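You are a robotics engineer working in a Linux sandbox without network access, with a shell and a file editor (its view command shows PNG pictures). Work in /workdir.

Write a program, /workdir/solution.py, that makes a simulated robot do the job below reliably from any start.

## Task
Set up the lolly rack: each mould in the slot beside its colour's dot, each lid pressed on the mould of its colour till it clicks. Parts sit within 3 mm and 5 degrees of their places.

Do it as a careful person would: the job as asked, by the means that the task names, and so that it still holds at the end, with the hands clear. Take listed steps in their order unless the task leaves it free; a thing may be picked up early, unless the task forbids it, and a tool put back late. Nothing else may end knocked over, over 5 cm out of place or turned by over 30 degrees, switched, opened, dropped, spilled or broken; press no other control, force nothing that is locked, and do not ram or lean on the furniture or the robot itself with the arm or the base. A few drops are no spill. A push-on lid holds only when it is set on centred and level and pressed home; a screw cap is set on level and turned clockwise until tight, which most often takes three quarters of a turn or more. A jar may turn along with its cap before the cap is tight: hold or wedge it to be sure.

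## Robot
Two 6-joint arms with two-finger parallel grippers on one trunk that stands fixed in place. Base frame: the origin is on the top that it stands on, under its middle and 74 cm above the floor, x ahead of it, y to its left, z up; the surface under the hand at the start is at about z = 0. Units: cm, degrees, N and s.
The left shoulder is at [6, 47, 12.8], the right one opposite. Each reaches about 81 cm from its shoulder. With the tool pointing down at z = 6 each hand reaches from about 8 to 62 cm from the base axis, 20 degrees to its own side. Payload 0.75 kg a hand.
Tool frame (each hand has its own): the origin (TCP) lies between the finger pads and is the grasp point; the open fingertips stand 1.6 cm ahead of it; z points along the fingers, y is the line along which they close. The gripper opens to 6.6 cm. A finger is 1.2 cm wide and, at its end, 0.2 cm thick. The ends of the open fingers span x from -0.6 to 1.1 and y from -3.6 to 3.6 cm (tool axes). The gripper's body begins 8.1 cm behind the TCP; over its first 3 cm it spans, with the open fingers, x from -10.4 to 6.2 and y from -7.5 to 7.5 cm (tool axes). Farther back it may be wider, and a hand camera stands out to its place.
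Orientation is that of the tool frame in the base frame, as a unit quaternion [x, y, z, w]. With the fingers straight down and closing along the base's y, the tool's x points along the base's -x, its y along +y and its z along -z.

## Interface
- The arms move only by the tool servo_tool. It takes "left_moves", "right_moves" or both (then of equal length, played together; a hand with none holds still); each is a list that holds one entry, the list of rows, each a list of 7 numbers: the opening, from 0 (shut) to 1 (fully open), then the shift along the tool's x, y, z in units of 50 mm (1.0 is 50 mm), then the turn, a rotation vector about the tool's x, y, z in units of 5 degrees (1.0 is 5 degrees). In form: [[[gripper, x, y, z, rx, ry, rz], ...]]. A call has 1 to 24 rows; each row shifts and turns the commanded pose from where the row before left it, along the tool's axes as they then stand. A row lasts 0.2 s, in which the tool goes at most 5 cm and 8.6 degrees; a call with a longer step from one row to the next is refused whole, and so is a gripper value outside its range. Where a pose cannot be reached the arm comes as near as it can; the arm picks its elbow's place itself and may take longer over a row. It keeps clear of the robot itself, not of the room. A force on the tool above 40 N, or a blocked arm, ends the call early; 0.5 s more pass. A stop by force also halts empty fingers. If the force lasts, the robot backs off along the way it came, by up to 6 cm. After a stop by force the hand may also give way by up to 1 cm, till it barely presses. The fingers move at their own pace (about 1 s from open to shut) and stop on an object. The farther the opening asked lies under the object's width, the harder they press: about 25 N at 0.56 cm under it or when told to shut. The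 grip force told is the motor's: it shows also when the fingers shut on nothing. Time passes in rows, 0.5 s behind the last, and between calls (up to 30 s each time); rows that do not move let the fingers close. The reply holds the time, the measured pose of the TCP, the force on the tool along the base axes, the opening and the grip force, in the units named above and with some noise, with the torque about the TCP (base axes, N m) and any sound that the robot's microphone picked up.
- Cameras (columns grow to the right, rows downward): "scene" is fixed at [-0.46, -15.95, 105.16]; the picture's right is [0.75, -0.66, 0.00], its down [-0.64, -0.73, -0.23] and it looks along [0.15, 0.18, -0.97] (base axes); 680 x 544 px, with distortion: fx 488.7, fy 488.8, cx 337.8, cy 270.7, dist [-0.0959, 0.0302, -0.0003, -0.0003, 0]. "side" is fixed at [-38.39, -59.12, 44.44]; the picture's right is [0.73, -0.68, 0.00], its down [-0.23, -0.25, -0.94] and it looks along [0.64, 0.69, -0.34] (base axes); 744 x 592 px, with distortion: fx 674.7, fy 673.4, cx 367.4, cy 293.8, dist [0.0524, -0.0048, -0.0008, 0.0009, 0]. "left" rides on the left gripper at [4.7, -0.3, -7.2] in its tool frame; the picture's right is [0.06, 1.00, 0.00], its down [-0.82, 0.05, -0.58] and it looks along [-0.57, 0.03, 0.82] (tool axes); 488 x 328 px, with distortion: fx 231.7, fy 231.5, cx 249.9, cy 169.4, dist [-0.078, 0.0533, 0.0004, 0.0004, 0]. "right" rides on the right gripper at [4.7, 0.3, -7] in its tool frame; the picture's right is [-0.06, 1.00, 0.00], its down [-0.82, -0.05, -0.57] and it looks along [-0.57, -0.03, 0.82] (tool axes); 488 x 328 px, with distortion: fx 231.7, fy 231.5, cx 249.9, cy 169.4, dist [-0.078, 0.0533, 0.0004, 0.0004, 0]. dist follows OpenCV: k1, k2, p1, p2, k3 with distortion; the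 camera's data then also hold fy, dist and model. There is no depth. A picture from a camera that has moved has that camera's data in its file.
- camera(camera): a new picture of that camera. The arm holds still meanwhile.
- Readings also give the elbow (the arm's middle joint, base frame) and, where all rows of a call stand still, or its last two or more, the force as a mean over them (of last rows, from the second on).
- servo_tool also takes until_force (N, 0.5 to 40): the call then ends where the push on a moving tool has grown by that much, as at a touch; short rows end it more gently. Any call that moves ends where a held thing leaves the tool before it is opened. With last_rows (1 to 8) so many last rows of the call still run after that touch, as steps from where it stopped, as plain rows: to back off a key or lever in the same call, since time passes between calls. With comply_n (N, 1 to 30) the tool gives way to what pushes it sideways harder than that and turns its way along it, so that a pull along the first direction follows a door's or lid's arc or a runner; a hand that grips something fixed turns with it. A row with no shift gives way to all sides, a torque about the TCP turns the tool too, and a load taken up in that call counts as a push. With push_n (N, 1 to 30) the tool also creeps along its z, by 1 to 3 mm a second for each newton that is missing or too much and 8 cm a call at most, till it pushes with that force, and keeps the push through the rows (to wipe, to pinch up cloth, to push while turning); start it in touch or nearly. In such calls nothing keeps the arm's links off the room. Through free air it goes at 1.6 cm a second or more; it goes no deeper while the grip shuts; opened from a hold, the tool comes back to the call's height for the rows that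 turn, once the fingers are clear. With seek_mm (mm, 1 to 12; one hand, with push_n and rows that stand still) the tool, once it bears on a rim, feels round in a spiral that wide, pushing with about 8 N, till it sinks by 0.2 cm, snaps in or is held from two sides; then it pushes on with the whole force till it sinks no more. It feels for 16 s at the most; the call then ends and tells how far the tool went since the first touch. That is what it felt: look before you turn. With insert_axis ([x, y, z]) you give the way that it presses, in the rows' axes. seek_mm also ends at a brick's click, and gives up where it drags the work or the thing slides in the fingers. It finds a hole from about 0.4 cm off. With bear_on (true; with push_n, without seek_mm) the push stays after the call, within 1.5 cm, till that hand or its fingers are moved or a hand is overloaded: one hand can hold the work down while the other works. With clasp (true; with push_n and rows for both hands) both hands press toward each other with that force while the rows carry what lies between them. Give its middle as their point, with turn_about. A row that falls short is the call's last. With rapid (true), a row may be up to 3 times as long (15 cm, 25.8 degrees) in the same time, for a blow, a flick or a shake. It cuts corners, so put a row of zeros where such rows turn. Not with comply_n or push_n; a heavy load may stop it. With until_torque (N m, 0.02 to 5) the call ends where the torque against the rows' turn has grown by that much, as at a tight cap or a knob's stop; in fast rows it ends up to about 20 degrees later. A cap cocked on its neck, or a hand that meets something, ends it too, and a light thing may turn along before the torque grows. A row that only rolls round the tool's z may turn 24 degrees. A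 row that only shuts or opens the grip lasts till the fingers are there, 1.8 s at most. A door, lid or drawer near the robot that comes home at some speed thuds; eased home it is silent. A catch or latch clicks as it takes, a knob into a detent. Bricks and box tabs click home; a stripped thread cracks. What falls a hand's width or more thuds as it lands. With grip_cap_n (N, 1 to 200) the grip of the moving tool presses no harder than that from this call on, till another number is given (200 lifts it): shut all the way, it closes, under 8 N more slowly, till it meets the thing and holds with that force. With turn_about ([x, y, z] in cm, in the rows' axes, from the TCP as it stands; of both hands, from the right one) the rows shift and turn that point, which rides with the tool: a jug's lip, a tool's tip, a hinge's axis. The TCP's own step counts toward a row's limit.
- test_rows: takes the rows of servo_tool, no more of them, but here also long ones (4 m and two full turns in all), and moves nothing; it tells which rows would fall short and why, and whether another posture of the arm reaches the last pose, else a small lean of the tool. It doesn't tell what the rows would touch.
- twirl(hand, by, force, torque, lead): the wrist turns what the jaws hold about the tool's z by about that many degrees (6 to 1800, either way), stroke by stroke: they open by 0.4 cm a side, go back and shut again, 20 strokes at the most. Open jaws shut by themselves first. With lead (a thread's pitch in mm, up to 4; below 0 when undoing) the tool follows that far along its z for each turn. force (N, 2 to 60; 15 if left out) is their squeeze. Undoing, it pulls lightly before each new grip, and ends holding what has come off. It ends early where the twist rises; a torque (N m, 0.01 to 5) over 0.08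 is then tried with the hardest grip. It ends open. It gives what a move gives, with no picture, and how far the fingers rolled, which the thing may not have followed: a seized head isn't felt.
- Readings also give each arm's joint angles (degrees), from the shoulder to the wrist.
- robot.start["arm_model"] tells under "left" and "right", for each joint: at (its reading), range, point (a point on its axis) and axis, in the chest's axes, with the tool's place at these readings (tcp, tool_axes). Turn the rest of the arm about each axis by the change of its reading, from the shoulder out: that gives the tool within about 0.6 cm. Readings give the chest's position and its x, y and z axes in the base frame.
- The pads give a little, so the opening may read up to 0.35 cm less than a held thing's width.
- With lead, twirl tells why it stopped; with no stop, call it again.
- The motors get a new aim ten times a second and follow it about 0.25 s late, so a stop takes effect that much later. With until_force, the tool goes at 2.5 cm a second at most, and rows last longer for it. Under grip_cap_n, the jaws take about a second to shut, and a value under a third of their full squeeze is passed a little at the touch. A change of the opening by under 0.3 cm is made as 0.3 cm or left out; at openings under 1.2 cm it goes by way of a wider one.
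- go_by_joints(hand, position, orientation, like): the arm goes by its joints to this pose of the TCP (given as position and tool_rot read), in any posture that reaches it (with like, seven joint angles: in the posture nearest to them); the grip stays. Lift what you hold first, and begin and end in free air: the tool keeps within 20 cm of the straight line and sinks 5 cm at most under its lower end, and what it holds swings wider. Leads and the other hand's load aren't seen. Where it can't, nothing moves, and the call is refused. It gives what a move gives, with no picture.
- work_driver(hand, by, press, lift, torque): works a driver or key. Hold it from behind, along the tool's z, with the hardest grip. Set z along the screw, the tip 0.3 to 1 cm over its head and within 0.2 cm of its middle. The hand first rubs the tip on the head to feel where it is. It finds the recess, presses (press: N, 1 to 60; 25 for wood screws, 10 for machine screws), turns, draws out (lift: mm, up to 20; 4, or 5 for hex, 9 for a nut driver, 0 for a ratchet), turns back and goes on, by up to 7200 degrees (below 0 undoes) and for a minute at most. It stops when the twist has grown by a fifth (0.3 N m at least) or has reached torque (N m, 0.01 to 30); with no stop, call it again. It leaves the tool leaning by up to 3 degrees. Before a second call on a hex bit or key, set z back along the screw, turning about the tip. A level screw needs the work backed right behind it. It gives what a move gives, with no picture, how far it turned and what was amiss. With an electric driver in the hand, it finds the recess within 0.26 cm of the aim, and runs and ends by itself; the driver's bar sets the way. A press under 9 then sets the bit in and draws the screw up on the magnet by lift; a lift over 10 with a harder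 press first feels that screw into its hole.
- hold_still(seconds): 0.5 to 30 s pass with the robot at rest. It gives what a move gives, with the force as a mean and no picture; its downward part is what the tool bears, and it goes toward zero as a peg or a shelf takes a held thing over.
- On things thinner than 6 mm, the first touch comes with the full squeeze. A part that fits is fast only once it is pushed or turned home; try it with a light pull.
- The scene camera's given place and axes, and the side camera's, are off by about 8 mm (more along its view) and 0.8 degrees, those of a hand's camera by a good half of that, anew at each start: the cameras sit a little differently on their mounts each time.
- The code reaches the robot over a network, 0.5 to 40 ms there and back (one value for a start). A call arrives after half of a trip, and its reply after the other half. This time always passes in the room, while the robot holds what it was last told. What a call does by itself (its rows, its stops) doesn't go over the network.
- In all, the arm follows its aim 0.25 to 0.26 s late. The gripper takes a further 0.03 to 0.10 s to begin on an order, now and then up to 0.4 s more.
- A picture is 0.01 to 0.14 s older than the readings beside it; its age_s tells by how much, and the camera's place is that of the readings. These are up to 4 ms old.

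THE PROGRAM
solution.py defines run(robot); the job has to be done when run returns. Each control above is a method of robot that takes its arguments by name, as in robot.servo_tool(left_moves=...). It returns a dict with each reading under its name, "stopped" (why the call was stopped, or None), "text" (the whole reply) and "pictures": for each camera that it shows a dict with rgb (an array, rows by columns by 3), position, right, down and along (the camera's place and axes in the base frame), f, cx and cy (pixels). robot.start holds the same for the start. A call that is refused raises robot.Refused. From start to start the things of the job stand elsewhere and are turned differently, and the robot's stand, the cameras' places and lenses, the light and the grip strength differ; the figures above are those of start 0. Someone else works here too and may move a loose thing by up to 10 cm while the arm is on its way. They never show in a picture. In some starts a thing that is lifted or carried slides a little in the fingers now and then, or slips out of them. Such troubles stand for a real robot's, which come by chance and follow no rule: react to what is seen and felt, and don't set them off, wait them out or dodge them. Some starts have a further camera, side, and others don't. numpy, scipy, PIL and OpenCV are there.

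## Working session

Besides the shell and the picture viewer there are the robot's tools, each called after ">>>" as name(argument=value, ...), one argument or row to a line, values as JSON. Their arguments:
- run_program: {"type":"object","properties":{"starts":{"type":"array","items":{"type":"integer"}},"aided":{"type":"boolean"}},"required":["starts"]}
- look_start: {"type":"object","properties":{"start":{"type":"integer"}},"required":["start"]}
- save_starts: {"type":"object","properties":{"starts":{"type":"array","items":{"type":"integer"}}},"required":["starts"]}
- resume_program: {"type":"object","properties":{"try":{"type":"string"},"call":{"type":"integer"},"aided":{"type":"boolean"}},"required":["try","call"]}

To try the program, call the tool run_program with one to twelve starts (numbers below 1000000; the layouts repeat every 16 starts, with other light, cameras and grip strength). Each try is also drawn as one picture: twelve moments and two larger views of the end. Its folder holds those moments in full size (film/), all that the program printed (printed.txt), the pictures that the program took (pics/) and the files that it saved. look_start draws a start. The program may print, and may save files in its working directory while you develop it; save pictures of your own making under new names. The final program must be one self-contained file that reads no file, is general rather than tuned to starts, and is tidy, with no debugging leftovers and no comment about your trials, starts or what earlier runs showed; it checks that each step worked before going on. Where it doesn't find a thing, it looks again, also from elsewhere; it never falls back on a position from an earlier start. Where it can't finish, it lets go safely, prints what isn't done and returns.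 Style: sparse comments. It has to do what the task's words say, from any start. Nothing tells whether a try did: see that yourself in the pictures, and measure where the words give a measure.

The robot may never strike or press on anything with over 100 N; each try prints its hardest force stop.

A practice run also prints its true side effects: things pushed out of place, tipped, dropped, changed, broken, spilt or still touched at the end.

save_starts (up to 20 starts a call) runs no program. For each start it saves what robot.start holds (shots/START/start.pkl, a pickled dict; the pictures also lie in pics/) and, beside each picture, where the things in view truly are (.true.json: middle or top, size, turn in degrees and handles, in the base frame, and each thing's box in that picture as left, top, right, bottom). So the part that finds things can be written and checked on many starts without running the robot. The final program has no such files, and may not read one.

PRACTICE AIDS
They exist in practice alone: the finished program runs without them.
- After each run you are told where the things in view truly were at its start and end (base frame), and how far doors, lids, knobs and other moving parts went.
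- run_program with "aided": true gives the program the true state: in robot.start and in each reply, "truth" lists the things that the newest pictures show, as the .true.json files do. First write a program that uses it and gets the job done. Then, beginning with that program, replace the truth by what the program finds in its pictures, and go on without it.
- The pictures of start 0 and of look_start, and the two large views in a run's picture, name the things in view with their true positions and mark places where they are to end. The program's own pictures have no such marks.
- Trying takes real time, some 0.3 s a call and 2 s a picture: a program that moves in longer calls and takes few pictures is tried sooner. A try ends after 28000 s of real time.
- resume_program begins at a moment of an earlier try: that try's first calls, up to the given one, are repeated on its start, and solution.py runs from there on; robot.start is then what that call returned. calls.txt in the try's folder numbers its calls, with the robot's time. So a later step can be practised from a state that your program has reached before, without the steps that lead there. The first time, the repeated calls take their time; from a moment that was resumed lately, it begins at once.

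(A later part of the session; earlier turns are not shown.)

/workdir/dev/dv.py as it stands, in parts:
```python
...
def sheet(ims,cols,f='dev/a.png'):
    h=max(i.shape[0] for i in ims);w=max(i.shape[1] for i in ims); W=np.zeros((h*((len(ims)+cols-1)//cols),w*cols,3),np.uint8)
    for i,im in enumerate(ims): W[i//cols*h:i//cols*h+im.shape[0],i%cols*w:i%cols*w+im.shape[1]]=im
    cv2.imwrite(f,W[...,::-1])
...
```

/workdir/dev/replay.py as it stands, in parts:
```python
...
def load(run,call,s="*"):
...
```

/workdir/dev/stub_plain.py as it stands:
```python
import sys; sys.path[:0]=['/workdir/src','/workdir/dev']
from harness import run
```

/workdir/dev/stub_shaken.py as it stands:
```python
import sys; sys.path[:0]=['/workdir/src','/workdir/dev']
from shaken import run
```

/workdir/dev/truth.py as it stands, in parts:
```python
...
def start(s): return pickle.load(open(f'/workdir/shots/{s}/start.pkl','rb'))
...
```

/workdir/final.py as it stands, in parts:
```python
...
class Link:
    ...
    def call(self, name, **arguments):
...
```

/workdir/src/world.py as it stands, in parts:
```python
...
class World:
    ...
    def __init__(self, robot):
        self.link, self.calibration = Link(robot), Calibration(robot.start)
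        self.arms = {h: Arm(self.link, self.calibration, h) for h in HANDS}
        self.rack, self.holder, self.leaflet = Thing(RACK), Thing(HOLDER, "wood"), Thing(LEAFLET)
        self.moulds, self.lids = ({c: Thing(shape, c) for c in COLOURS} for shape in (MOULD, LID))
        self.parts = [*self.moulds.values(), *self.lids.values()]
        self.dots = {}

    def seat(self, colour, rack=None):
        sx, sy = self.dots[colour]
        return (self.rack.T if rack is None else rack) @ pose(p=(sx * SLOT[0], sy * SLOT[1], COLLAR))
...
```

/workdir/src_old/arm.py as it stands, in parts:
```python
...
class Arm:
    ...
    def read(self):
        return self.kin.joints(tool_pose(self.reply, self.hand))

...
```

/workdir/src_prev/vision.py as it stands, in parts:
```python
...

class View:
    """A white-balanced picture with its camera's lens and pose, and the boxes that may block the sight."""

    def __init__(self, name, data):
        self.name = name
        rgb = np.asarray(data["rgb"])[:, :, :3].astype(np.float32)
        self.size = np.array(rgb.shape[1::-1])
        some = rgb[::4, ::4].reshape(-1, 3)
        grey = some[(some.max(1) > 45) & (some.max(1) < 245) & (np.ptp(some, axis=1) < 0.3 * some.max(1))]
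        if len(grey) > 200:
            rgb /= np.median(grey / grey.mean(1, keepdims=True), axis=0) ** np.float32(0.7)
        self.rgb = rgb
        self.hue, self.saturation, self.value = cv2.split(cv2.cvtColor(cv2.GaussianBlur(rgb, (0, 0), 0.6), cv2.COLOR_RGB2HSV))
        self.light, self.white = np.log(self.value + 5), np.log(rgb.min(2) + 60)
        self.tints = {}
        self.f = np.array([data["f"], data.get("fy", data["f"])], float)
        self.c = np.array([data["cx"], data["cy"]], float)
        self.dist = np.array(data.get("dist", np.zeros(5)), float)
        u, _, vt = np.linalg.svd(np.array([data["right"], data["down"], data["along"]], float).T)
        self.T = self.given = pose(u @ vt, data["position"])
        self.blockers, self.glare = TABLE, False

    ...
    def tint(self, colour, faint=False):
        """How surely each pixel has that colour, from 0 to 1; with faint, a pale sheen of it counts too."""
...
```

View /workdir/dev/a.png

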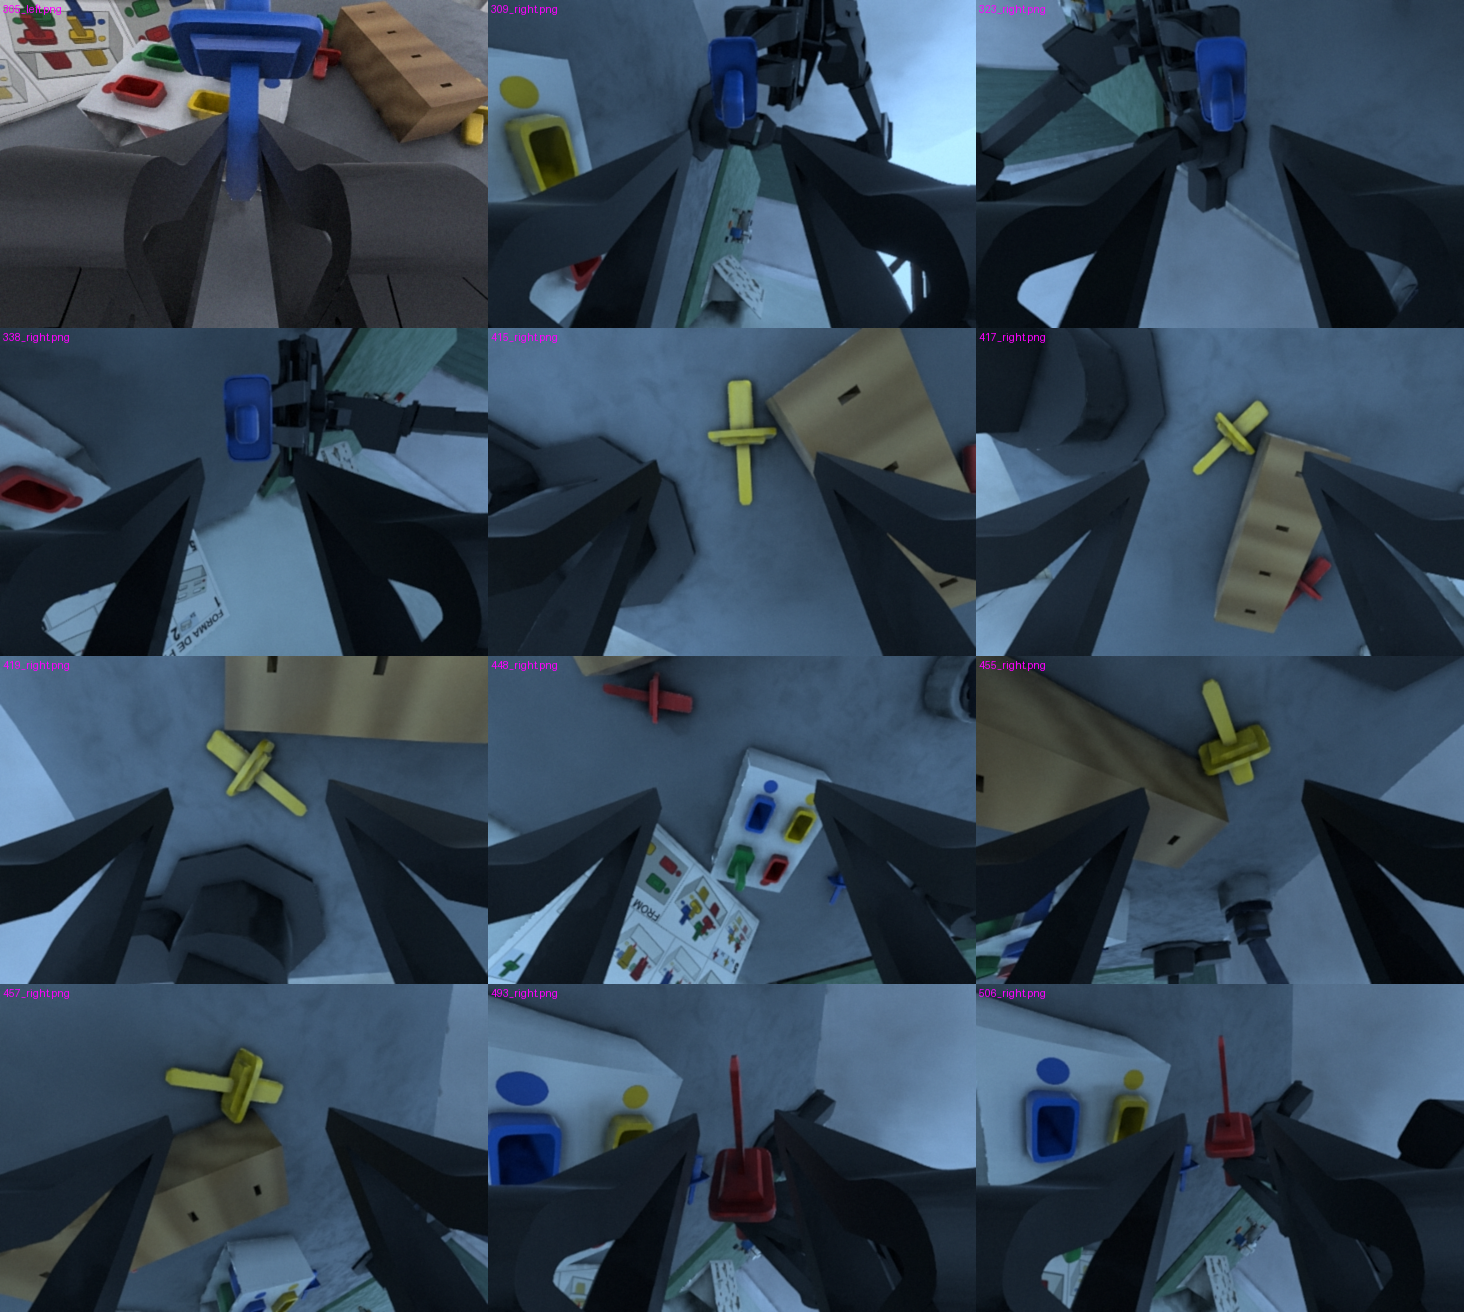

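```bash
cd /workdir && ls shots | wc -l; ls runs | wc -l; cat > dev/wb1.py <<'E'
import glob,cv2,numpy as np,re
np.set_printoptions(suppress=True,precision=2,linewidth=200)
seen={}
for f in glob.glob('/workdir/shots/*/pics/*.png')+glob.glob('/workdir/runs/*/pics/000_*.png'):
    m=re.search(r'shots/(\d+)/|_start(\d+)/',f); s=int(m[1] or m[2]); cam=f[:-4].split('_')[-1]
    if cam=='side' : continue
    seen.setdefault((s,cam),f)
rows=[]
for (s,cam),f in sorted(seen.items()):
    rgb=cv2.imread(f)[...,::-1].astype(np.float32)
    some=cv2.blur(rgb,(3,3))[::4,::4].reshape(-1,3)
    ok=some[(some.max(1)>30)&(some.max(1)<245)]
    allm=np.median(ok/ok.mean(1,keepdims=True),axis=0)
    some=rgb[::4,::4].reshape(-1,3)
    grey=some[(some.max(1)>45)&(some.max(1)<245)&(np.ptp(some,axis=1)<0.3*some.max(1))]
    old=np.median(grey/grey.mean(1,keepdims=True),axis=0) if len(grey)>200 else np.ones(3)
    rows.append((np.ptp(allm)/allm.max(),s,cam,allm,old,len(grey)/len(some),np.median(rgb.max(2))))
rows.sort(key=lambda r:-r[0])
print(len(rows), np.percentile([r[0] for r in rows],[50,75,90,95,99]))
for r in rows[:30]: print('%.2f'%r[0],*r[1:5],'%.2f'%r[5],r[6])
print(sorted(int(r[6]) for r in rows)[:20])
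E
python3 dev/wb1.py
```

```text
36
133
393 [0.05 0.09 0.12 0.14 0.21]
0.43 308 right [0.72 1.01 1.26] [0.97 1.04 0.99] 0.06 87.0
0.23 317 left [0.87 1.   1.13] [0.87 1.   1.13] 0.73 105.0
0.23 315 left [0.87 1.02 1.12] [0.87 1.02 1.12] 0.75 105.0
0.21 89 left [0.88 1.01 1.12] [0.88 1.01 1.12] 0.72 84.0
0.21 43 left [0.88 1.02 1.11] [0.88 1.02 1.11] 0.68 73.0
0.19 51 scene [0.89 1.   1.1 ] [0.89 1.01 1.1 ] 0.87 103.0
0.18 72 scene [0.89 1.01 1.09] [0.9  1.01 1.09] 0.85 85.0
0.18 8 right [0.9  0.99 1.1 ] [0.91 1.   1.1 ] 0.70 89.0
0.17 24 left [0.91 1.   1.09] [0.91 1.   1.09] 0.86 131.0
0.16 44 left [0.91 1.   1.09] [0.91 1.   1.09] 0.84 146.0
0.16 91 right [0.91 1.01 1.09] [0.92 1.01 1.07] 0.64 88.0
0.16 76 right [1.09 0.98 0.92] [1.09 0.98 0.92] 0.66 92.0
0.16 0 scene [0.92 0.99 1.09] [0.92 1.   1.07] 0.91 124.0
0.16 135 scene [0.91 1.   1.08] [0.92 1.   1.07] 0.86 103.0
0.16 45 left [0.92 1.   1.08] [0.92 1.   1.08] 0.72 88.0
0.15 310 right [0.92 1.   1.08] [0.91 1.   1.09] 0.74 116.0
0.15 45 right [0.92 1.   1.09] [0.92 1.   1.09] 0.65 87.0
0.15 134 left [0.91 1.02 1.07] [0.91 1.02 1.07] 0.65 64.0
0.15 319 right [0.92 1.01 1.08] [0.92 1.01 1.08] 0.67 84.0
0.15 120 right [0.92 1.   1.08] [0.92 1.   1.08] 0.65 81.0
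0.14 24 right [0.93 0.99 1.08] [0.93 0.99 1.08] 0.70 90.0
0.14 207 left [0.92 1.   1.08] [0.92 1.   1.07] 0.69 88.0
0.14 141 scene [0.92 0.99 1.07] [0.92 0.99 1.07] 0.93 117.0
0.14 45 scene [0.92 1.   1.08] [0.93 1.   1.07] 0.84 94.0
0.14 310 scene [0.93 0.99 1.08] [0.94 0.99 1.08] 0.90 115.0
0.14 124 left [0.92 1.   1.07] [0.93 1.   1.07] 0.71 83.0
0.13 84 scene [0.92 1.   1.06] [0.92 1.   1.06] 0.87 94.0
0.13 12 scene [0.93 1.01 1.07] [0.93 1.01 1.07] 0.88 90.0
0.13 25 right [0.92 1.01 1.06] [0.92 1.01 1.07] 0.62 89.0
0.13 8 left [0.93 1.   1.07] [0.92 1.   1.07] 0.80 127.5
[57, 61, 61, 62, 62, 62, 64, 66, 66, 66, 66, 67, 67, 68, 68, 69, 69, 70, 70, 70]
```

>>> save_starts(
  starts=[1000,1001,1002,1003,1004,1005,1006,1007,1008,1009,1010,1011,1012,1013,1014,1015,1016,1017,1018,1019],
)

```text
shots/1000: start.pkl, pics/000_scene.true.json, pics/000_right.true.json, pics/000_left.true.json, pics/000_side.true.json
shots/1001: start.pkl, pics/000_scene.true.json, pics/000_right.true.json, pics/000_left.true.json, pics/000_side.true.json
shots/1002: start.pkl, pics/000_scene.true.json, pics/000_right.true.json, pics/000_left.true.json, pics/000_side.true.json
shots/1003: start.pkl, pics/000_scene.true.json, pics/000_right.true.json, pics/000_left.true.json, pics/000_side.true.json
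shots/1004: start.pkl, pics/000_scene.true.json, pics/000_right.true.json, pics/000_left.true.json, pics/000_side.true.json
shots/1005: start.pkl, pics/000_scene.true.json, pics/000_right.true.json, pics/000_left.true.json, pics/000_side.true.json
shots/1006: start.pkl, pics/000_scene.true.json, pics/000_right.true.json, pics/000_left.true.json, pics/000_side.true.json
shots/1007: start.pkl, pics/000_scene.true.json, pics/000_right.true.json, pics/000_left.true.json, pics/000_side.true.json
shots/1008: start.pkl, pics/000_scene.true.json, pics/000_right.true.json, pics/000_left.true.json, pics/000_side.true.json
shots/1009: start.pkl, pics/000_scene.true.json, pics/000_right.true.json, pics/000_left.true.json, pics/000_side.true.json
shots/1010: start.pkl, pics/000_scene.true.json, pics/000_right.true.json, pics/000_left.true.json, pics/000_side.true.json
shots/1011: start.pkl, pics/000_scene.true.json, pics/000_right.true.json, pics/000_left.true.json, pics/000_side.true.json
shots/1012: start.pkl, pics/000_scene.true.json, pics/000_right.true.json, pics/000_left.true.json, pics/000_side.true.json
shots/1013: start.pkl, pics/000_scene.true.json, pics/000_right.true.json, pics/000_left.true.json, pics/000_side.true.json
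shots/1014: start.pkl, pics/000_scene.true.json, pics/000_right.true.json, pics/000_left.true.json, pics/000_side.true.json
shots/1015: start.pkl, pics/000_scene.true.json, pics/000_right.true.json, pics/000_left.true.json, pics/000_side.true.json
shots/1016: start.pkl, pics/000_scene.true.json, pics/000_right.true.json, pics/000_left.true.json, pics/000_side.true.json
shots/1017: start.pkl, pics/000_scene.true.json, pics/000_right.true.json, pics/000_left.true.json, pics/000_side.true.json
shots/1018: start.pkl, pics/000_scene.true.json, pics/000_right.true.json, pics/000_left.true.json, pics/000_side.true.json
shots/1019: start.pkl, pics/000_scene.true.json, pics/000_right.true.json, pics/000_left.true.json, pics/000_side.true.json
```

```bash
cd /workdir && grep -n "View(" -r src dev/dv.py dev/replay.py dev/harness.py dev/stub_shaken.py; cat dev/dv.py
```

```text
src/find.py:53:        view = View(name, link.call("camera", camera=name)["pictures"][name])
src/calib.py:16:        self.mounts = {h: inv(tool_pose(start, h)) @ View(h, start["pictures"][h]).given for h in HANDS}
dev/replay.py:16:    v=View(name,data); v.T=W.calibration.camera(v)
import sys,pickle,json,time; sys.path[:0]=['/workdir/src','/workdir/dev']
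from plan import *
from truth import truth,start
np.set_printoptions(suppress=True,linewidth=220,precision=2)
def true_pose(t):
    c=np.array(t['centre'],float); n=t['name']
    if n=='lolly rack': return flat(c[0],c[1],t['yaw'],8.2)
    if n=='lid holder': return flat(c[0],c[1],t['yaw']+90,6.8)
    if n=='leaflet': return flat(c[0],c[1],t['yaw']+90)@pose(p=(-9.65,0,0))
    R=turn(Z,t['yaw'])@turn(X,t['tilt']); sh=MOULD if 'mould' in n else LID
    return pose(R,c-R@sh.middle)
def named(W):
    d={'lolly rack':W.rack,'lid holder':W.holder,'leaflet':W.leaflet}; d.update({str(p):p for p in W.parts}); return d
def layout(s):
    T={}
    for k in [s%16+16*i for i in range(8)]:
        for n,t in truth(k).items(): T.setdefault(n,t)
    return T
class Fake:
    def __init__(s,st): s.start=st
def true_world(s):
    W=World(Fake(start(s)))
    for n,t in layout(s).items():
        if n in named(W): named(W)[n].T=true_pose(t)
    W.dots=dict(blue=(1,1),green=(-1,1),red=(-1,-1),yellow=(1,-1)); return W
def draw(v,items,k=2):
    im=cv2.resize(np.clip(v.rgb*1.3,0,255).astype(np.uint8),None,fx=k,fy=k,interpolation=cv2.INTER_CUBIC)
    for parts in items:
        pts,uv,n=parts if isinstance(parts,tuple) else outline(v,parts,3)
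        for p,s in zip(uv,v.shows(pts)):
            if abs(p).max()<2000: cv2.circle(im,tuple(((p+.5)*k-.5).round().astype(int)),0 if k<2 else 1,(255,0,255) if s else (0,255,255),-1)
    return im
def sheet(ims,cols,f='dev/a.png'):
    h=max(i.shape[0] for i in ims);w=max(i.shape[1] for i in ims); W=np.zeros((h*((len(ims)+cols-1)//cols),w*cols,3),np.uint8)
    for i,im in enumerate(ims): W[i//cols*h:i//cols*h+im.shape[0],i%cols*w:i%cols*w+im.shape[1]]=im
    cv2.imwrite(f,W[...,::-1])
def show(steps):
    if steps is None: return 'NONE'
    return ' > '.join('%s %s %s%s%d'%(k,a.hand[0].upper(),'H' if g.head else 'T','x' if g.across else 'y',g.pitch) if k!='fit' else 'fit' for k,a,g,d in steps)
```

>>> save_starts(
  starts=[1020,1021,1022,1023,1024,1025,1026,1027,1028,1029,1030,1031,1032,1033,1034,1035,1036,1037,1038,1039],
)

```text
shots/1020: start.pkl, pics/000_scene.true.json, pics/000_right.true.json, pics/000_left.true.json, pics/000_side.true.json
shots/1021: start.pkl, pics/000_scene.true.json, pics/000_right.true.json, pics/000_left.true.json, pics/000_side.true.json
shots/1022: start.pkl, pics/000_scene.true.json, pics/000_right.true.json, pics/000_left.true.json, pics/000_side.true.json
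shots/1023: start.pkl, pics/000_scene.true.json, pics/000_right.true.json, pics/000_left.true.json, pics/000_side.true.json
shots/1024: start.pkl, pics/000_scene.true.json, pics/000_right.true.json, pics/000_left.true.json, pics/000_side.true.json
shots/1025: start.pkl, pics/000_scene.true.json, pics/000_right.true.json, pics/000_left.true.json, pics/000_side.true.json
shots/1026: start.pkl, pics/000_scene.true.json, pics/000_right.true.json, pics/000_left.true.json, pics/000_side.true.json
shots/1027: start.pkl, pics/000_scene.true.json, pics/000_right.true.json, pics/000_left.true.json, pics/000_side.true.json
shots/1028: start.pkl, pics/000_scene.true.json, pics/000_right.true.json, pics/000_left.true.json, pics/000_side.true.json
shots/1029: start.pkl, pics/000_scene.true.json, pics/000_right.true.json, pics/000_left.true.json, pics/000_side.true.json
shots/1030: start.pkl, pics/000_scene.true.json, pics/000_right.true.json, pics/000_left.true.json, pics/000_side.true.json
shots/1031: start.pkl, pics/000_scene.true.json, pics/000_right.true.json, pics/000_left.true.json, pics/000_side.true.json
shots/1032: start.pkl, pics/000_scene.true.json, pics/000_right.true.json, pics/000_left.true.json, pics/000_side.true.json
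shots/1033: start.pkl, pics/000_scene.true.json, pics/000_right.true.json, pics/000_left.true.json, pics/000_side.true.json
shots/1034: start.pkl, pics/000_scene.true.json, pics/000_right.true.json, pics/000_left.true.json, pics/000_side.true.json
shots/1035: start.pkl, pics/000_scene.true.json, pics/000_right.true.json, pics/000_left.true.json, pics/000_side.true.json
shots/1036: start.pkl, pics/000_scene.true.json, pics/000_right.true.json, pics/000_left.true.json, pics/000_side.true.json
shots/1037: start.pkl, pics/000_scene.true.json, pics/000_right.true.json, pics/000_left.true.json, pics/000_side.true.json
shots/1038: start.pkl, pics/000_scene.true.json, pics/000_right.true.json, pics/000_left.true.json, pics/000_side.true.json
shots/1039: start.pkl, pics/000_scene.true.json, pics/000_right.true.json, pics/000_left.true.json, pics/000_side.true.json
```

>>> save_starts(
  starts=[1040,1041,1042,1043,1044,1045,1046,1047,1048,1049,1050,1051,1052,1053,1054,1055,1056,1057,1058,1059],
)

```text
shots/1040: start.pkl, pics/000_scene.true.json, pics/000_right.true.json, pics/000_left.true.json, pics/000_side.true.json
shots/1041: start.pkl, pics/000_scene.true.json, pics/000_right.true.json, pics/000_left.true.json, pics/000_side.true.json
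shots/1042: start.pkl, pics/000_scene.true.json, pics/000_right.true.json, pics/000_left.true.json, pics/000_side.true.json
shots/1043: start.pkl, pics/000_scene.true.json, pics/000_right.true.json, pics/000_left.true.json, pics/000_side.true.json
shots/1044: start.pkl, pics/000_scene.true.json, pics/000_right.true.json, pics/000_left.true.json, pics/000_side.true.json
shots/1045: start.pkl, pics/000_scene.true.json, pics/000_right.true.json, pics/000_left.true.json, pics/000_side.true.json
shots/1046: start.pkl, pics/000_scene.true.json, pics/000_right.true.json, pics/000_left.true.json, pics/000_side.true.json
shots/1047: start.pkl, pics/000_scene.true.json, pics/000_right.true.json, pics/000_left.true.json, pics/000_side.true.json
shots/1048: start.pkl, pics/000_scene.true.json, pics/000_right.true.json, pics/000_left.true.json, pics/000_side.true.json
shots/1049: start.pkl, pics/000_scene.true.json, pics/000_right.true.json, pics/000_left.true.json, pics/000_side.true.json
shots/1050: start.pkl, pics/000_scene.true.json, pics/000_right.true.json, pics/000_left.true.json, pics/000_side.true.json
shots/1051: start.pkl, pics/000_scene.true.json, pics/000_right.true.json, pics/000_left.true.json, pics/000_side.true.json
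shots/1052: start.pkl, pics/000_scene.true.json, pics/000_right.true.json, pics/000_left.true.json, pics/000_side.true.json
shots/1053: start.pkl, pics/000_scene.true.json, pics/000_right.true.json, pics/000_left.true.json, pics/000_side.true.json
shots/1054: start.pkl, pics/000_scene.true.json, pics/000_right.true.json, pics/000_left.true.json, pics/000_side.true.json
shots/1055: start.pkl, pics/000_scene.true.json, pics/000_right.true.json, pics/000_left.true.json, pics/000_side.true.json
shots/1056: start.pkl, pics/000_scene.true.json, pics/000_right.true.json, pics/000_left.true.json, pics/000_side.true.json
shots/1057: start.pkl, pics/000_scene.true.json, pics/000_right.true.json, pics/000_left.true.json, pics/000_side.true.json
shots/1058: start.pkl, pics/000_scene.true.json, pics/000_right.true.json, pics/000_left.true.json, pics/000_side.true.json
shots/1059: start.pkl, pics/000_scene.true.json, pics/000_right.true.json, pics/000_left.true.json, pics/000_side.true.json
```

>>> save_starts(
  starts=[1060,1061,1062,1063,1064,1065,1066,1067,1068,1069,1070,1071,1072,1073,1074,1075,1076,1077,1078,1079],
)

```text
shots/1060: start.pkl, pics/000_scene.true.json, pics/000_right.true.json, pics/000_left.true.json, pics/000_side.true.json
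shots/1061: start.pkl, pics/000_scene.true.json, pics/000_right.true.json, pics/000_left.true.json, pics/000_side.true.json
shots/1062: start.pkl, pics/000_scene.true.json, pics/000_right.true.json, pics/000_left.true.json, pics/000_side.true.json
shots/1063: start.pkl, pics/000_scene.true.json, pics/000_right.true.json, pics/000_left.true.json, pics/000_side.true.json
shots/1064: start.pkl, pics/000_scene.true.json, pics/000_right.true.json, pics/000_left.true.json, pics/000_side.true.json
shots/1065: start.pkl, pics/000_scene.true.json, pics/000_right.true.json, pics/000_left.true.json, pics/000_side.true.json
shots/1066: start.pkl, pics/000_scene.true.json, pics/000_right.true.json, pics/000_left.true.json, pics/000_side.true.json
shots/1067: start.pkl, pics/000_scene.true.json, pics/000_right.true.json, pics/000_left.true.json, pics/000_side.true.json
shots/1068: start.pkl, pics/000_scene.true.json, pics/000_right.true.json, pics/000_left.true.json, pics/000_side.true.json
shots/1069: start.pkl, pics/000_scene.true.json, pics/000_right.true.json, pics/000_left.true.json, pics/000_side.true.json
shots/1070: start.pkl, pics/000_scene.true.json, pics/000_right.true.json, pics/000_left.true.json, pics/000_side.true.json
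shots/1071: start.pkl, pics/000_scene.true.json, pics/000_right.true.json, pics/000_left.true.json, pics/000_side.true.json
shots/1072: start.pkl, pics/000_scene.true.json, pics/000_right.true.json, pics/000_left.true.json, pics/000_side.true.json
shots/1073: start.pkl, pics/000_scene.true.json, pics/000_right.true.json, pics/000_left.true.json, pics/000_side.true.json
shots/1074: start.pkl, pics/000_scene.true.json, pics/000_right.true.json, pics/000_left.true.json, pics/000_side.true.json
shots/1075: start.pkl, pics/000_scene.true.json, pics/000_right.true.json, pics/000_left.true.json, pics/000_side.true.json
shots/1076: start.pkl, pics/000_scene.true.json, pics/000_right.true.json, pics/000_left.true.json, pics/000_side.true.json
shots/1077: start.pkl, pics/000_scene.true.json, pics/000_right.true.json, pics/000_left.true.json, pics/000_side.true.json
shots/1078: start.pkl, pics/000_scene.true.json, pics/000_right.true.json, pics/000_left.true.json, pics/000_side.true.json
shots/1079: start.pkl, pics/000_scene.true.json, pics/000_right.true.json, pics/000_left.true.json, pics/000_side.true.json
```

>>> save_starts(
  starts=[1080,1081,1082,1083,1084,1085,1086,1087,1088,1089,1090,1091,1092,1093,1094,1095,1096,1097,1098,1099],
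)

```text
shots/1080: start.pkl, pics/000_scene.true.json, pics/000_right.true.json, pics/000_left.true.json, pics/000_side.true.json
shots/1081: start.pkl, pics/000_scene.true.json, pics/000_right.true.json, pics/000_left.true.json, pics/000_side.true.json
shots/1082: start.pkl, pics/000_scene.true.json, pics/000_right.true.json, pics/000_left.true.json, pics/000_side.true.json
shots/1083: start.pkl, pics/000_scene.true.json, pics/000_right.true.json, pics/000_left.true.json, pics/000_side.true.json
shots/1084: start.pkl, pics/000_scene.true.json, pics/000_right.true.json, pics/000_left.true.json, pics/000_side.true.json
shots/1085: start.pkl, pics/000_scene.true.json, pics/000_right.true.json, pics/000_left.true.json, pics/000_side.true.json
shots/1086: start.pkl, pics/000_scene.true.json, pics/000_right.true.json, pics/000_left.true.json, pics/000_side.true.json
shots/1087: start.pkl, pics/000_scene.true.json, pics/000_right.true.json, pics/000_left.true.json, pics/000_side.true.json
shots/1088: start.pkl, pics/000_scene.true.json, pics/000_right.true.json, pics/000_left.true.json, pics/000_side.true.json
shots/1089: start.pkl, pics/000_scene.true.json, pics/000_right.true.json, pics/000_left.true.json, pics/000_side.true.json
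shots/1090: start.pkl, pics/000_scene.true.json, pics/000_right.true.json, pics/000_left.true.json, pics/000_side.true.json
shots/1091: start.pkl, pics/000_scene.true.json, pics/000_right.true.json, pics/000_left.true.json, pics/000_side.true.json
shots/1092: start.pkl, pics/000_scene.true.json, pics/000_right.true.json, pics/000_left.true.json, pics/000_side.true.json
shots/1093: start.pkl, pics/000_scene.true.json, pics/000_right.true.json, pics/000_left.true.json, pics/000_side.true.json
shots/1094: start.pkl, pics/000_scene.true.json, pics/000_right.true.json, pics/000_left.true.json, pics/000_side.true.json
shots/1095: start.pkl, pics/000_scene.true.json, pics/000_right.true.json, pics/000_left.true.json, pics/000_side.true.json
shots/1096: start.pkl, pics/000_scene.true.json, pics/000_right.true.json, pics/000_left.true.json, pics/000_side.true.json
shots/1097: start.pkl, pics/000_scene.true.json, pics/000_right.true.json, pics/000_left.true.json, pics/000_side.true.json
shots/1098: start.pkl, pics/000_scene.true.json, pics/000_right.true.json, pics/000_left.true.json, pics/000_side.true.json
shots/1099: start.pkl, pics/000_scene.true.json, pics/000_right.true.json, pics/000_left.true.json, pics/000_side.true.json
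```

```bash
cd /workdir && cat > dev/wb2.py <<'E'
import glob,cv2,numpy as np,re,pickle
np.set_printoptions(suppress=True,precision=2,linewidth=200)
seen={}
for f in glob.glob('/workdir/shots/*/pics/*.png')+glob.glob('/workdir/runs/*/pics/000_*.png'):
    m=re.search(r'shots/(\d+)/|_start(\d+)/',f); s=int(m[1] or m[2]); cam=f[:-4].split('_')[-1]
    seen.setdefault((s,cam),f)
rows=[]
for (s,cam),f in sorted(seen.items()):
    rgb=cv2.imread(f)[...,::-1].astype(np.float32)
    some=cv2.blur(rgb,(3,3))[::4,::4].reshape(-1,3)
    ok=some[(some.max(1)>30)&(some.max(1)<245)]
    allm=np.median(ok/ok.mean(1,keepdims=True),axis=0)
    g=rgb.mean(2)
    noise=np.median(np.abs(g-cv2.blur(g,(3,3))))*1.5
    cn=np.median(np.abs((rgb[...,0]-rgb[...,2])-cv2.blur(rgb[...,0]-rgb[...,2],(5,5))))*1.5
    g1=np.hypot(*np.gradient(cv2.GaussianBlur(g,(0,0),0.5))); g2=np.hypot(*np.gradient(cv2.GaussianBlur(g,(0,0),2)))
    sharp=np.percentile(g1,99.5)/np.percentile(g2,99.5)
    b=cv2.blur(rgb,(3,3)); sat=np.ptp(b/allm,axis=2)/((b/allm).max(2)+5)
    rows.append(dict(s=s,cam=cam,f=f,cast=allm,rb=np.log(allm[2]/allm[0]),gm=np.log(allm[1]**2/allm[0]/allm[2])/2,bright=np.median(g),hi=np.percentile(g,97),clip=(rgb.max(2)>252).mean(),noise=noise,cn=cn,sharp=sharp,sat=np.percentile(sat,99.8)))
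pickle.dump(rows,open('dev/camstats.pkl','wb'))
print(len(rows))
for key in ('rb','gm','bright','hi','clip','noise','cn','sharp','sat'):
    for kind in (('scene',),('left','right')):
        r=sorted((x for x in rows if x['cam'] in kind),key=lambda x:x[key])
        f=lambda x:'%d%s:%.2f'%(x['s'],x['cam'][0],x[key])
        print(key,kind[0],*map(f,r[:4]),'| med %.2f |'%r[len(r)//2][key],*map(f,r[-5:]))
r=sorted((x for x in rows if x['cam']=='side'),key=lambda x:x['rb']); print('side',*['%.2f'%x['rb'] for x in r[:3]+r[-3:]])
E
python3 dev/wb2.py
```

```text
924
rb scene 1001s:-0.17 313s:-0.10 202s:-0.08 1044s:-0.07 | med 0.04 | 135s:0.17 0s:0.17 72s:0.20 1002s:0.21 51s:0.21
rb left 1050l:-0.26 76r:-0.18 1001r:-0.14 77r:-0.14 | med 0.04 | 43l:0.23 89l:0.24 315l:0.26 317l:0.26 308r:0.56
gm scene 19s:-0.05 1044s:-0.04 44s:-0.03 118s:-0.03 | med -0.00 | 1094s:0.03 40s:0.03 82s:0.03 4s:0.03 1038s:0.04
gm left 1050l:-0.06 316r:-0.04 77r:-0.04 1095r:-0.04 | med -0.00 | 43l:0.03 315l:0.03 87r:0.03 315r:0.04 308r:0.06
bright scene 134s:63.00 318s:74.00 72s:75.33 204s:76.33 | med 96.67 | 25s:133.33 210s:133.67 69s:134.33 42s:138.00 201s:139.67
bright left 1019l:53.67 1023l:53.67 63l:54.33 29l:56.00 | med 78.33 | 1032l:127.33 1084l:128.33 46l:131.67 44l:133.33 205r:148.67
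hi scene 134s:118.33 63s:131.00 72s:136.33 1045s:140.33 | med 167.67 | 21s:209.33 15s:211.00 70s:213.00 1052s:214.00 205s:236.00
hi left 66r:124.00 63l:126.67 1023l:128.00 1044r:130.33 | med 168.33 | 44l:244.33 8l:246.33 1099l:250.33 46l:251.33 205r:255.00
clip scene 1s:0.00 4s:0.00 8s:0.00 9s:0.00 | med 0.00 | 1055s:0.00 35s:0.00 1052s:0.00 1048s:0.00 205s:0.01
clip left 0l:0.00 0r:0.00 1l:0.00 1r:0.00 | med 0.00 | 8l:0.04 46l:0.04 44l:0.05 1099l:0.05 205r:0.12
noise scene 1s:0.67 16s:0.67 30s:0.67 36s:0.67 | med 1.17 | 1083s:2.06 1035s:2.11 1058s:2.11 1064s:2.11 205s:2.28
noise left 1007l:0.56 92r:0.56 1032l:0.56 201l:0.61 | med 1.11 | 36r:2.17 203r:2.22 141l:2.22 207l:2.22 1042r:2.28
cn scene 1s:0.60 108s:0.60 211s:0.60 1023s:0.60 | med 0.96 | 1058s:1.62 1065s:1.62 1083s:1.62 1064s:1.68 205s:1.74
cn left 1007l:0.54 201l:0.60 1032l:0.60 12l:0.60 | med 0.96 | 1094l:1.68 207l:1.68 141l:1.74 203r:1.74 1042r:1.74
sharp scene 50s:2.19 85s:2.21 36s:2.22 89s:2.22 | med 2.60 | 131s:2.97 1058s:2.98 22s:3.02 1069s:3.02 1010s:3.04
sharp left 1080l:1.52 1084l:1.56 318l:1.61 44l:1.62 | med 2.16 | 83l:2.77 1056l:2.77 50r:2.78 87r:2.79 132l:2.94
sat scene 89s:0.55 201s:0.58 25s:0.58 1004s:0.59 | med 0.73 | 3s:0.83 19s:0.84 1027s:0.84 51s:0.84 35s:0.84
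sat left 44l:0.42 137r:0.43 1084l:0.43 57r:0.45 | med 0.77 | 202l:0.93 83l:0.93 72l:0.93 1061l:0.94 1063l:0.94
side -0.14 -0.10 -0.08 0.17 0.17 0.20
```

```bash
cd /workdir && python3 - <<'E'
def sub(path,a,b):
    s=open(path).read()
    assert s.count(a)==1,(path,a,s.count(a))
    open(path,'w').write(s.replace(a,b))
sub('src/vision.py','''class View:
    """A white-balanced picture with its camera's lens and pose, and the boxes that may block the sight."""

    def __init__(self, name, data):
''','''def colour_cast(rgb, usual=None):
    """How grey looks in a picture: like most of it, or like most of what is near the camera's usual grey."""
    some = rgb[::4, ::4].reshape(-1, 3)
    some = some[(some.max(1) > 45) & (some.max(1) < 245)]
    if usual is not None:
        some = some[np.ptp(some / usual, axis=1) < 0.3 * (some / usual).max(1)]
    return np.median(some / some.mean(1, keepdims=True), axis=0) if len(some) > 200 else np.ones(3) if usual is None else usual


class View:
    """A white-balanced picture with its camera's lens and pose, and the boxes that may block the sight."""

    def __init__(self, name, data, usual_cast=None):
''')
sub('src/vision.py','''        some = rgb[::4, ::4].reshape(-1, 3)
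        grey = some[(some.max(1) > 45) & (some.max(1) < 245) & (np.ptp(some, axis=1) < 0.3 * some.max(1))]
        if len(grey) > 200:
            rgb /= np.median(grey / grey.mean(1, keepdims=True), axis=0) ** np.float32(0.7)
        self.rgb = rgb
''','''        self.cast = colour_cast(rgb, usual_cast)
        rgb /= self.cast / np.clip(self.cast, 0.92, 1.08) ** 0.3  # a little of it is the things' own
        self.rgb = rgb
''')
sub('src/world.py','''        self.dots = {}

''','''        self.dots = {}
        self.casts = {name: View(name, data).cast for name, data in robot.start["pictures"].items()}

''')
sub('src/find.py','''link.call("camera", camera=name)["pictures"][name])''','''link.call("camera", camera=name)["pictures"][name], self.world.casts[name])''')
sub('dev/replay.py','v=View(name,data)','v=View(name,data,W.casts[name])')
E
head -12 src/world.py; cat > dev/wb3.py <<'E'
from dv import *
P='/workdir/runs/028_start308/pics/'
def data(n):
    d=json.load(open(P+n+'.json')); d['rgb']=cv2.imread(P+n+'.png')[...,::-1]; return d
u=View('right',data('000_right')).cast; print(u)
ims=[]
for n in '309 338 415 455 493 607'.split():
    v=View('right',data(n+'_right'),u); print(n,v.cast,v.rgb.dtype)
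    ims.append(np.clip(v.rgb*1.2,0,255).astype(np.uint8))
    m=np.zeros_like(v.rgb)
    for c,k in dict(red=(255,0,0),yellow=(255,255,0),green=(0,255,0),blue=(0,80,255),wood=(150,90,40)).items(): m+=v.tint(c)[...,None]*k
    ims.append(np.clip(m,0,255).astype(np.uint8))
sheet([cv2.resize(i,None,fx=.7,fy=.7) for i in ims],4)
E
python3 dev/wb3.py
```

```text
from arm import *


class Thing:
    def __init__(self, shape, colour=None):
        self.shape, self.colour = shape, colour
        self.T = self.arm = None
        self.home = self.clicked = False
        self.setbacks = self.unseen = 0
        self.failed = []  # holds with which picking it up went wrong
        self.awkward = []  # holds that could not be taken over, or had to be changed again before the fit
        self.missed = []  # holds with which it did not go home
[0.74 1.01 1.24]
309 [0.71 1.   1.29] float32
338 [0.71 1.01 1.26] float32
415 [0.72 1.   1.29] float32
455 [0.71 1.   1.29] float32
493 [0.74 1.   1.26] float32
607 [0.71 1.   1.29] float32
```

View /workdir/dev/a.png

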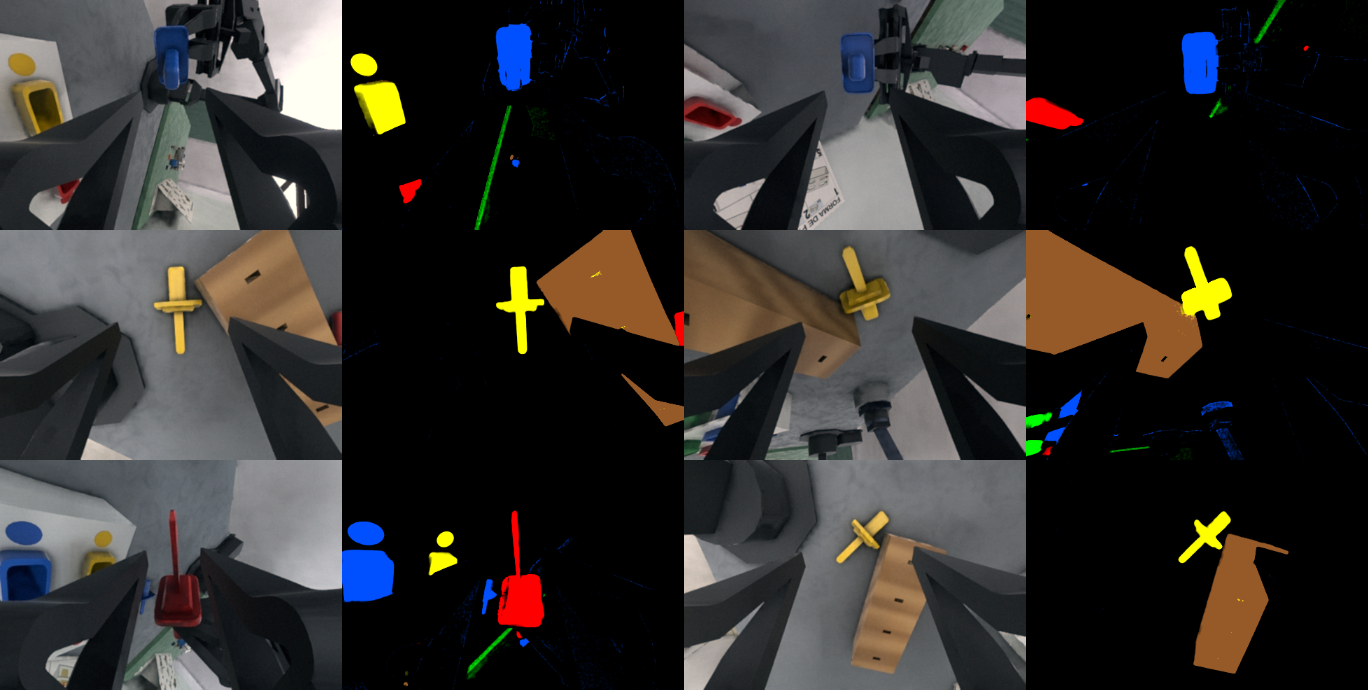

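```bash
cd /workdir && cp dev/stub_plain.py solution.py && cat dev/q.sh dev/r.sh
```

```text
#!/bin/bash
grep -E "FAKE|scan|Setback|MOVED|STOPPED|plan|in place|While|no way|heard|shut|END|Error|Traceback" /workdir/runs/$1_start$2/printed.txt | cut -c1-${3:-170} | uniq -f2
#!/bin/bash
awk -F'[][ ]' -v a=$3 -v b=$4 '{if($1==""){n=$2}} n>=a && n<=b' /workdir/runs/$1_start$2/printed.txt | cut -c1-${5:-200} | sed 's/  */ /g'
```

>>> run_program(
  starts=[308,310,311,313,1050,1001,1019,1023,1099,1084,1080,1042],
  aided=true,
)

```text
start 308: the program ran to its end; ended at 919 s after 578 calls; force stops 0; side effects: none; picture: runs/034_start308/film.png
truly, at the start (base frame, cm): lolly rack middle [32.8, 3.6, 4.1], turned -141.0 degrees; red mould middle [35.0, 33.7, 4.4], turned -118.0 degrees; yellow mould middle [42.6, 23.5, 4.4], turned 52.0 degrees; green mould middle [18.7, 25.3, 4.4], turned 129.0 degrees; blue mould middle [24.8, 49.0, 4.4], turned -40.0 degrees; red lid middle [35.5, -21.1, 1.8], turned -137.0 degrees; yellow lid middle [13.7, -29.6, 1.8], turned -142.0 degrees; green lid middle [41.3, -28.4, 1.8], turned 170.0 degrees; blue lid middle [26.9, -18.0, 1.8], turned 55.0 degrees; lid holder middle [25.7, -25.7, 3.4], turned -110.0 degrees; leaflet middle [59.9, 10.8, 13.3], turned -90.0 degrees
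truly, at the end (base frame, cm): lolly rack middle [32.8, 3.6, 4.1], turned -142.0 degrees; red mould middle [34.6, 8.8, 5.0], turned -142.0 degrees; yellow mould middle [27.4, 3.2, 5.0], turned -142.0 degrees; green mould middle [38.3, 4.1, 5.0], turned 38.0 degrees; blue mould middle [31.1, -1.6, 5.0], turned 38.0 degrees; red lid middle [34.6, 8.8, 8.9], turned -142.0 degrees; yellow lid middle [27.4, 3.2, 8.9], turned 39.0 degrees; green lid middle [38.3, 4.1, 8.9], turned 38.0 degrees; blue lid middle [31.1, -1.6, 8.9], turned 38.0 degrees; lid holder middle [25.7, -25.7, 3.4], turned -110.0 degrees
  0.07  0.09]
[578 919s] survey  
The rack is set up.
...................................................................................................................................................................................................................................................................................................................................................................................................................................................................................................................................................................................................................................................................................................................................................................................................................................................................................................................................................................................................................................................................................................................................................................................................................................................................................................................................................................................................................................................................................................................................................................................................................................................................................................................................................................................................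.............................................................................................................................................................................................................................................................................................................................................................................................................................................................................................................................................................................................................................................................................................
[578 919s] END real 1062s cpu 83s setbacks 4

start 310: the program ran to its end; ended at 816 s after 520 calls; force stops 0; side effects: none; picture: runs/034_start310/film.png
truly, at the start (base frame, cm): lolly rack middle [21.0, -6.9, 4.1], turned 8.0 degrees; red mould middle [34.6, 39.8, 4.4], turned -38.0 degrees; yellow mould middle [46.0, 10.8, 4.4], turned -87.0 degrees; green mould middle [23.0, 10.5, 4.4], turned -61.0 degrees; blue mould middle [33.2, 16.4, 4.4], turned -94.0 degrees; red lid middle [30.2, -35.8, 1.8], turned -101.0 degrees; yellow lid middle [14.3, -20.5, 1.8], turned -49.0 degrees; green lid middle [39.7, -33.5, 1.8], turned -35.0 degrees; blue lid middle [24.7, -19.5, 1.8], turned 49.0 degrees; lid holder middle [27.8, -28.7, 3.4], turned -78.0 degrees; leaflet middle [62.8, -4.5, 13.3], turned -90.0 degrees
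truly, at the end (base frame, cm): lolly rack middle [21.0, -6.8, 4.1], turned 8.0 degrees; red mould middle [16.9, -10.3, 5.0], turned -172.0 degrees; yellow mould middle [25.8, -9.0, 5.0], turned -172.0 degrees; green mould middle [16.1, -4.5, 5.0], turned 8.0 degrees; blue mould middle [25.0, -3.2, 5.0], turned -172.0 degrees; red lid middle [16.9, -10.3, 8.9], turned 9.0 degrees; yellow lid middle [25.8, -9.0, 8.9], turned -172.0 degrees; green lid middle [16.1, -4.5, 8.9], turned -171.0 degrees; blue lid middle [25.0, -3.2, 8.9], turned -171.0 degrees; lid holder middle [27.8, -28.7, 3.4], turned -78.0 degrees
1 -0.08 -0.14]
[520 816s] survey  
The rack is set up.
.........................................................................................................................................................................................................................................................................................................................................................................................................................................................................................................................................................................................................................................................................................................................................................................................................................................................................................................................................................................................................................................................................................................................................................................................................................................................................................................................................................................................................................................................................................................................................................................................................................................................................................................................................................................................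.......................................................................................................................................................................................................................................................................................................................................................................................................................................................................................................................................................................................................................................................................................................
[520 816s] END real 979s cpu 72s setbacks 1

start 311: the program ran to its end; ended at 719 s after 460 calls; force stops 0; side effects: none; picture: runs/034_start311/film.png
truly, at the start (base frame, cm): lolly rack middle [25.5, 6.8, 4.1], turned -102.0 degrees; red mould middle [42.0, 27.6, 4.4], turned -79.0 degrees; yellow mould middle [35.6, 34.0, 4.4], turned -104.0 degrees; green mould middle [30.0, 26.0, 4.4], turned -161.0 degrees; blue mould middle [20.4, 34.4, 4.4], turned -49.0 degrees; red lid middle [42.6, -16.4, 1.8], turned -122.0 degrees; yellow lid middle [22.9, -18.7, 1.8], turned 115.0 degrees; green lid middle [46.5, -7.4, 1.8], turned -120.0 degrees; blue lid middle [30.7, -19.3, 1.8], turned 85.0 degrees; lid holder middle [37.9, -25.9, 3.4], turned -82.0 degrees; leaflet middle [60.3, 8.5, 13.3], turned -82.0 degrees
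truly, at the end (base frame, cm): lolly rack middle [25.5, 6.8, 4.1], turned -102.0 degrees; red mould middle [23.5, 11.8, 5.0], turned -103.0 degrees; yellow mould middle [21.6, 3.2, 5.0], turned -102.0 degrees; green mould middle [29.4, 10.6, 5.0], turned 78.0 degrees; blue mould middle [27.5, 1.8, 5.0], turned -102.0 degrees; red lid middle [23.5, 11.8, 8.9], turned 78.0 degrees; yellow lid middle [21.6, 3.2, 8.9], turned 78.0 degrees; green lid middle [29.4, 10.6, 8.9], turned 78.0 degrees; blue lid middle [27.5, 1.8, 8.9], turned 78.0 degrees; lid holder middle [37.9, -25.9, 3.4], turned -82.0 degrees
. 0. 0. 0. 0.]
[460 719s] survey  
The rack is set up.
.................................................................................................................................................................................................................................................................................................................................................................................................................................................................................................................................................................................................................................................................................................................................................................................................................................................................................................................................................................................................................................................................................................................................................................................................................................................................................................................................................................................................................................................................................................................................................................................................................................................................................................................................................................................................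...............................................................................................................................................................................................................................................................................................................................................................................................................................................................................................................................................................................................................................................................................................
[460 719s] END real 854s cpu 74s setbacks 2

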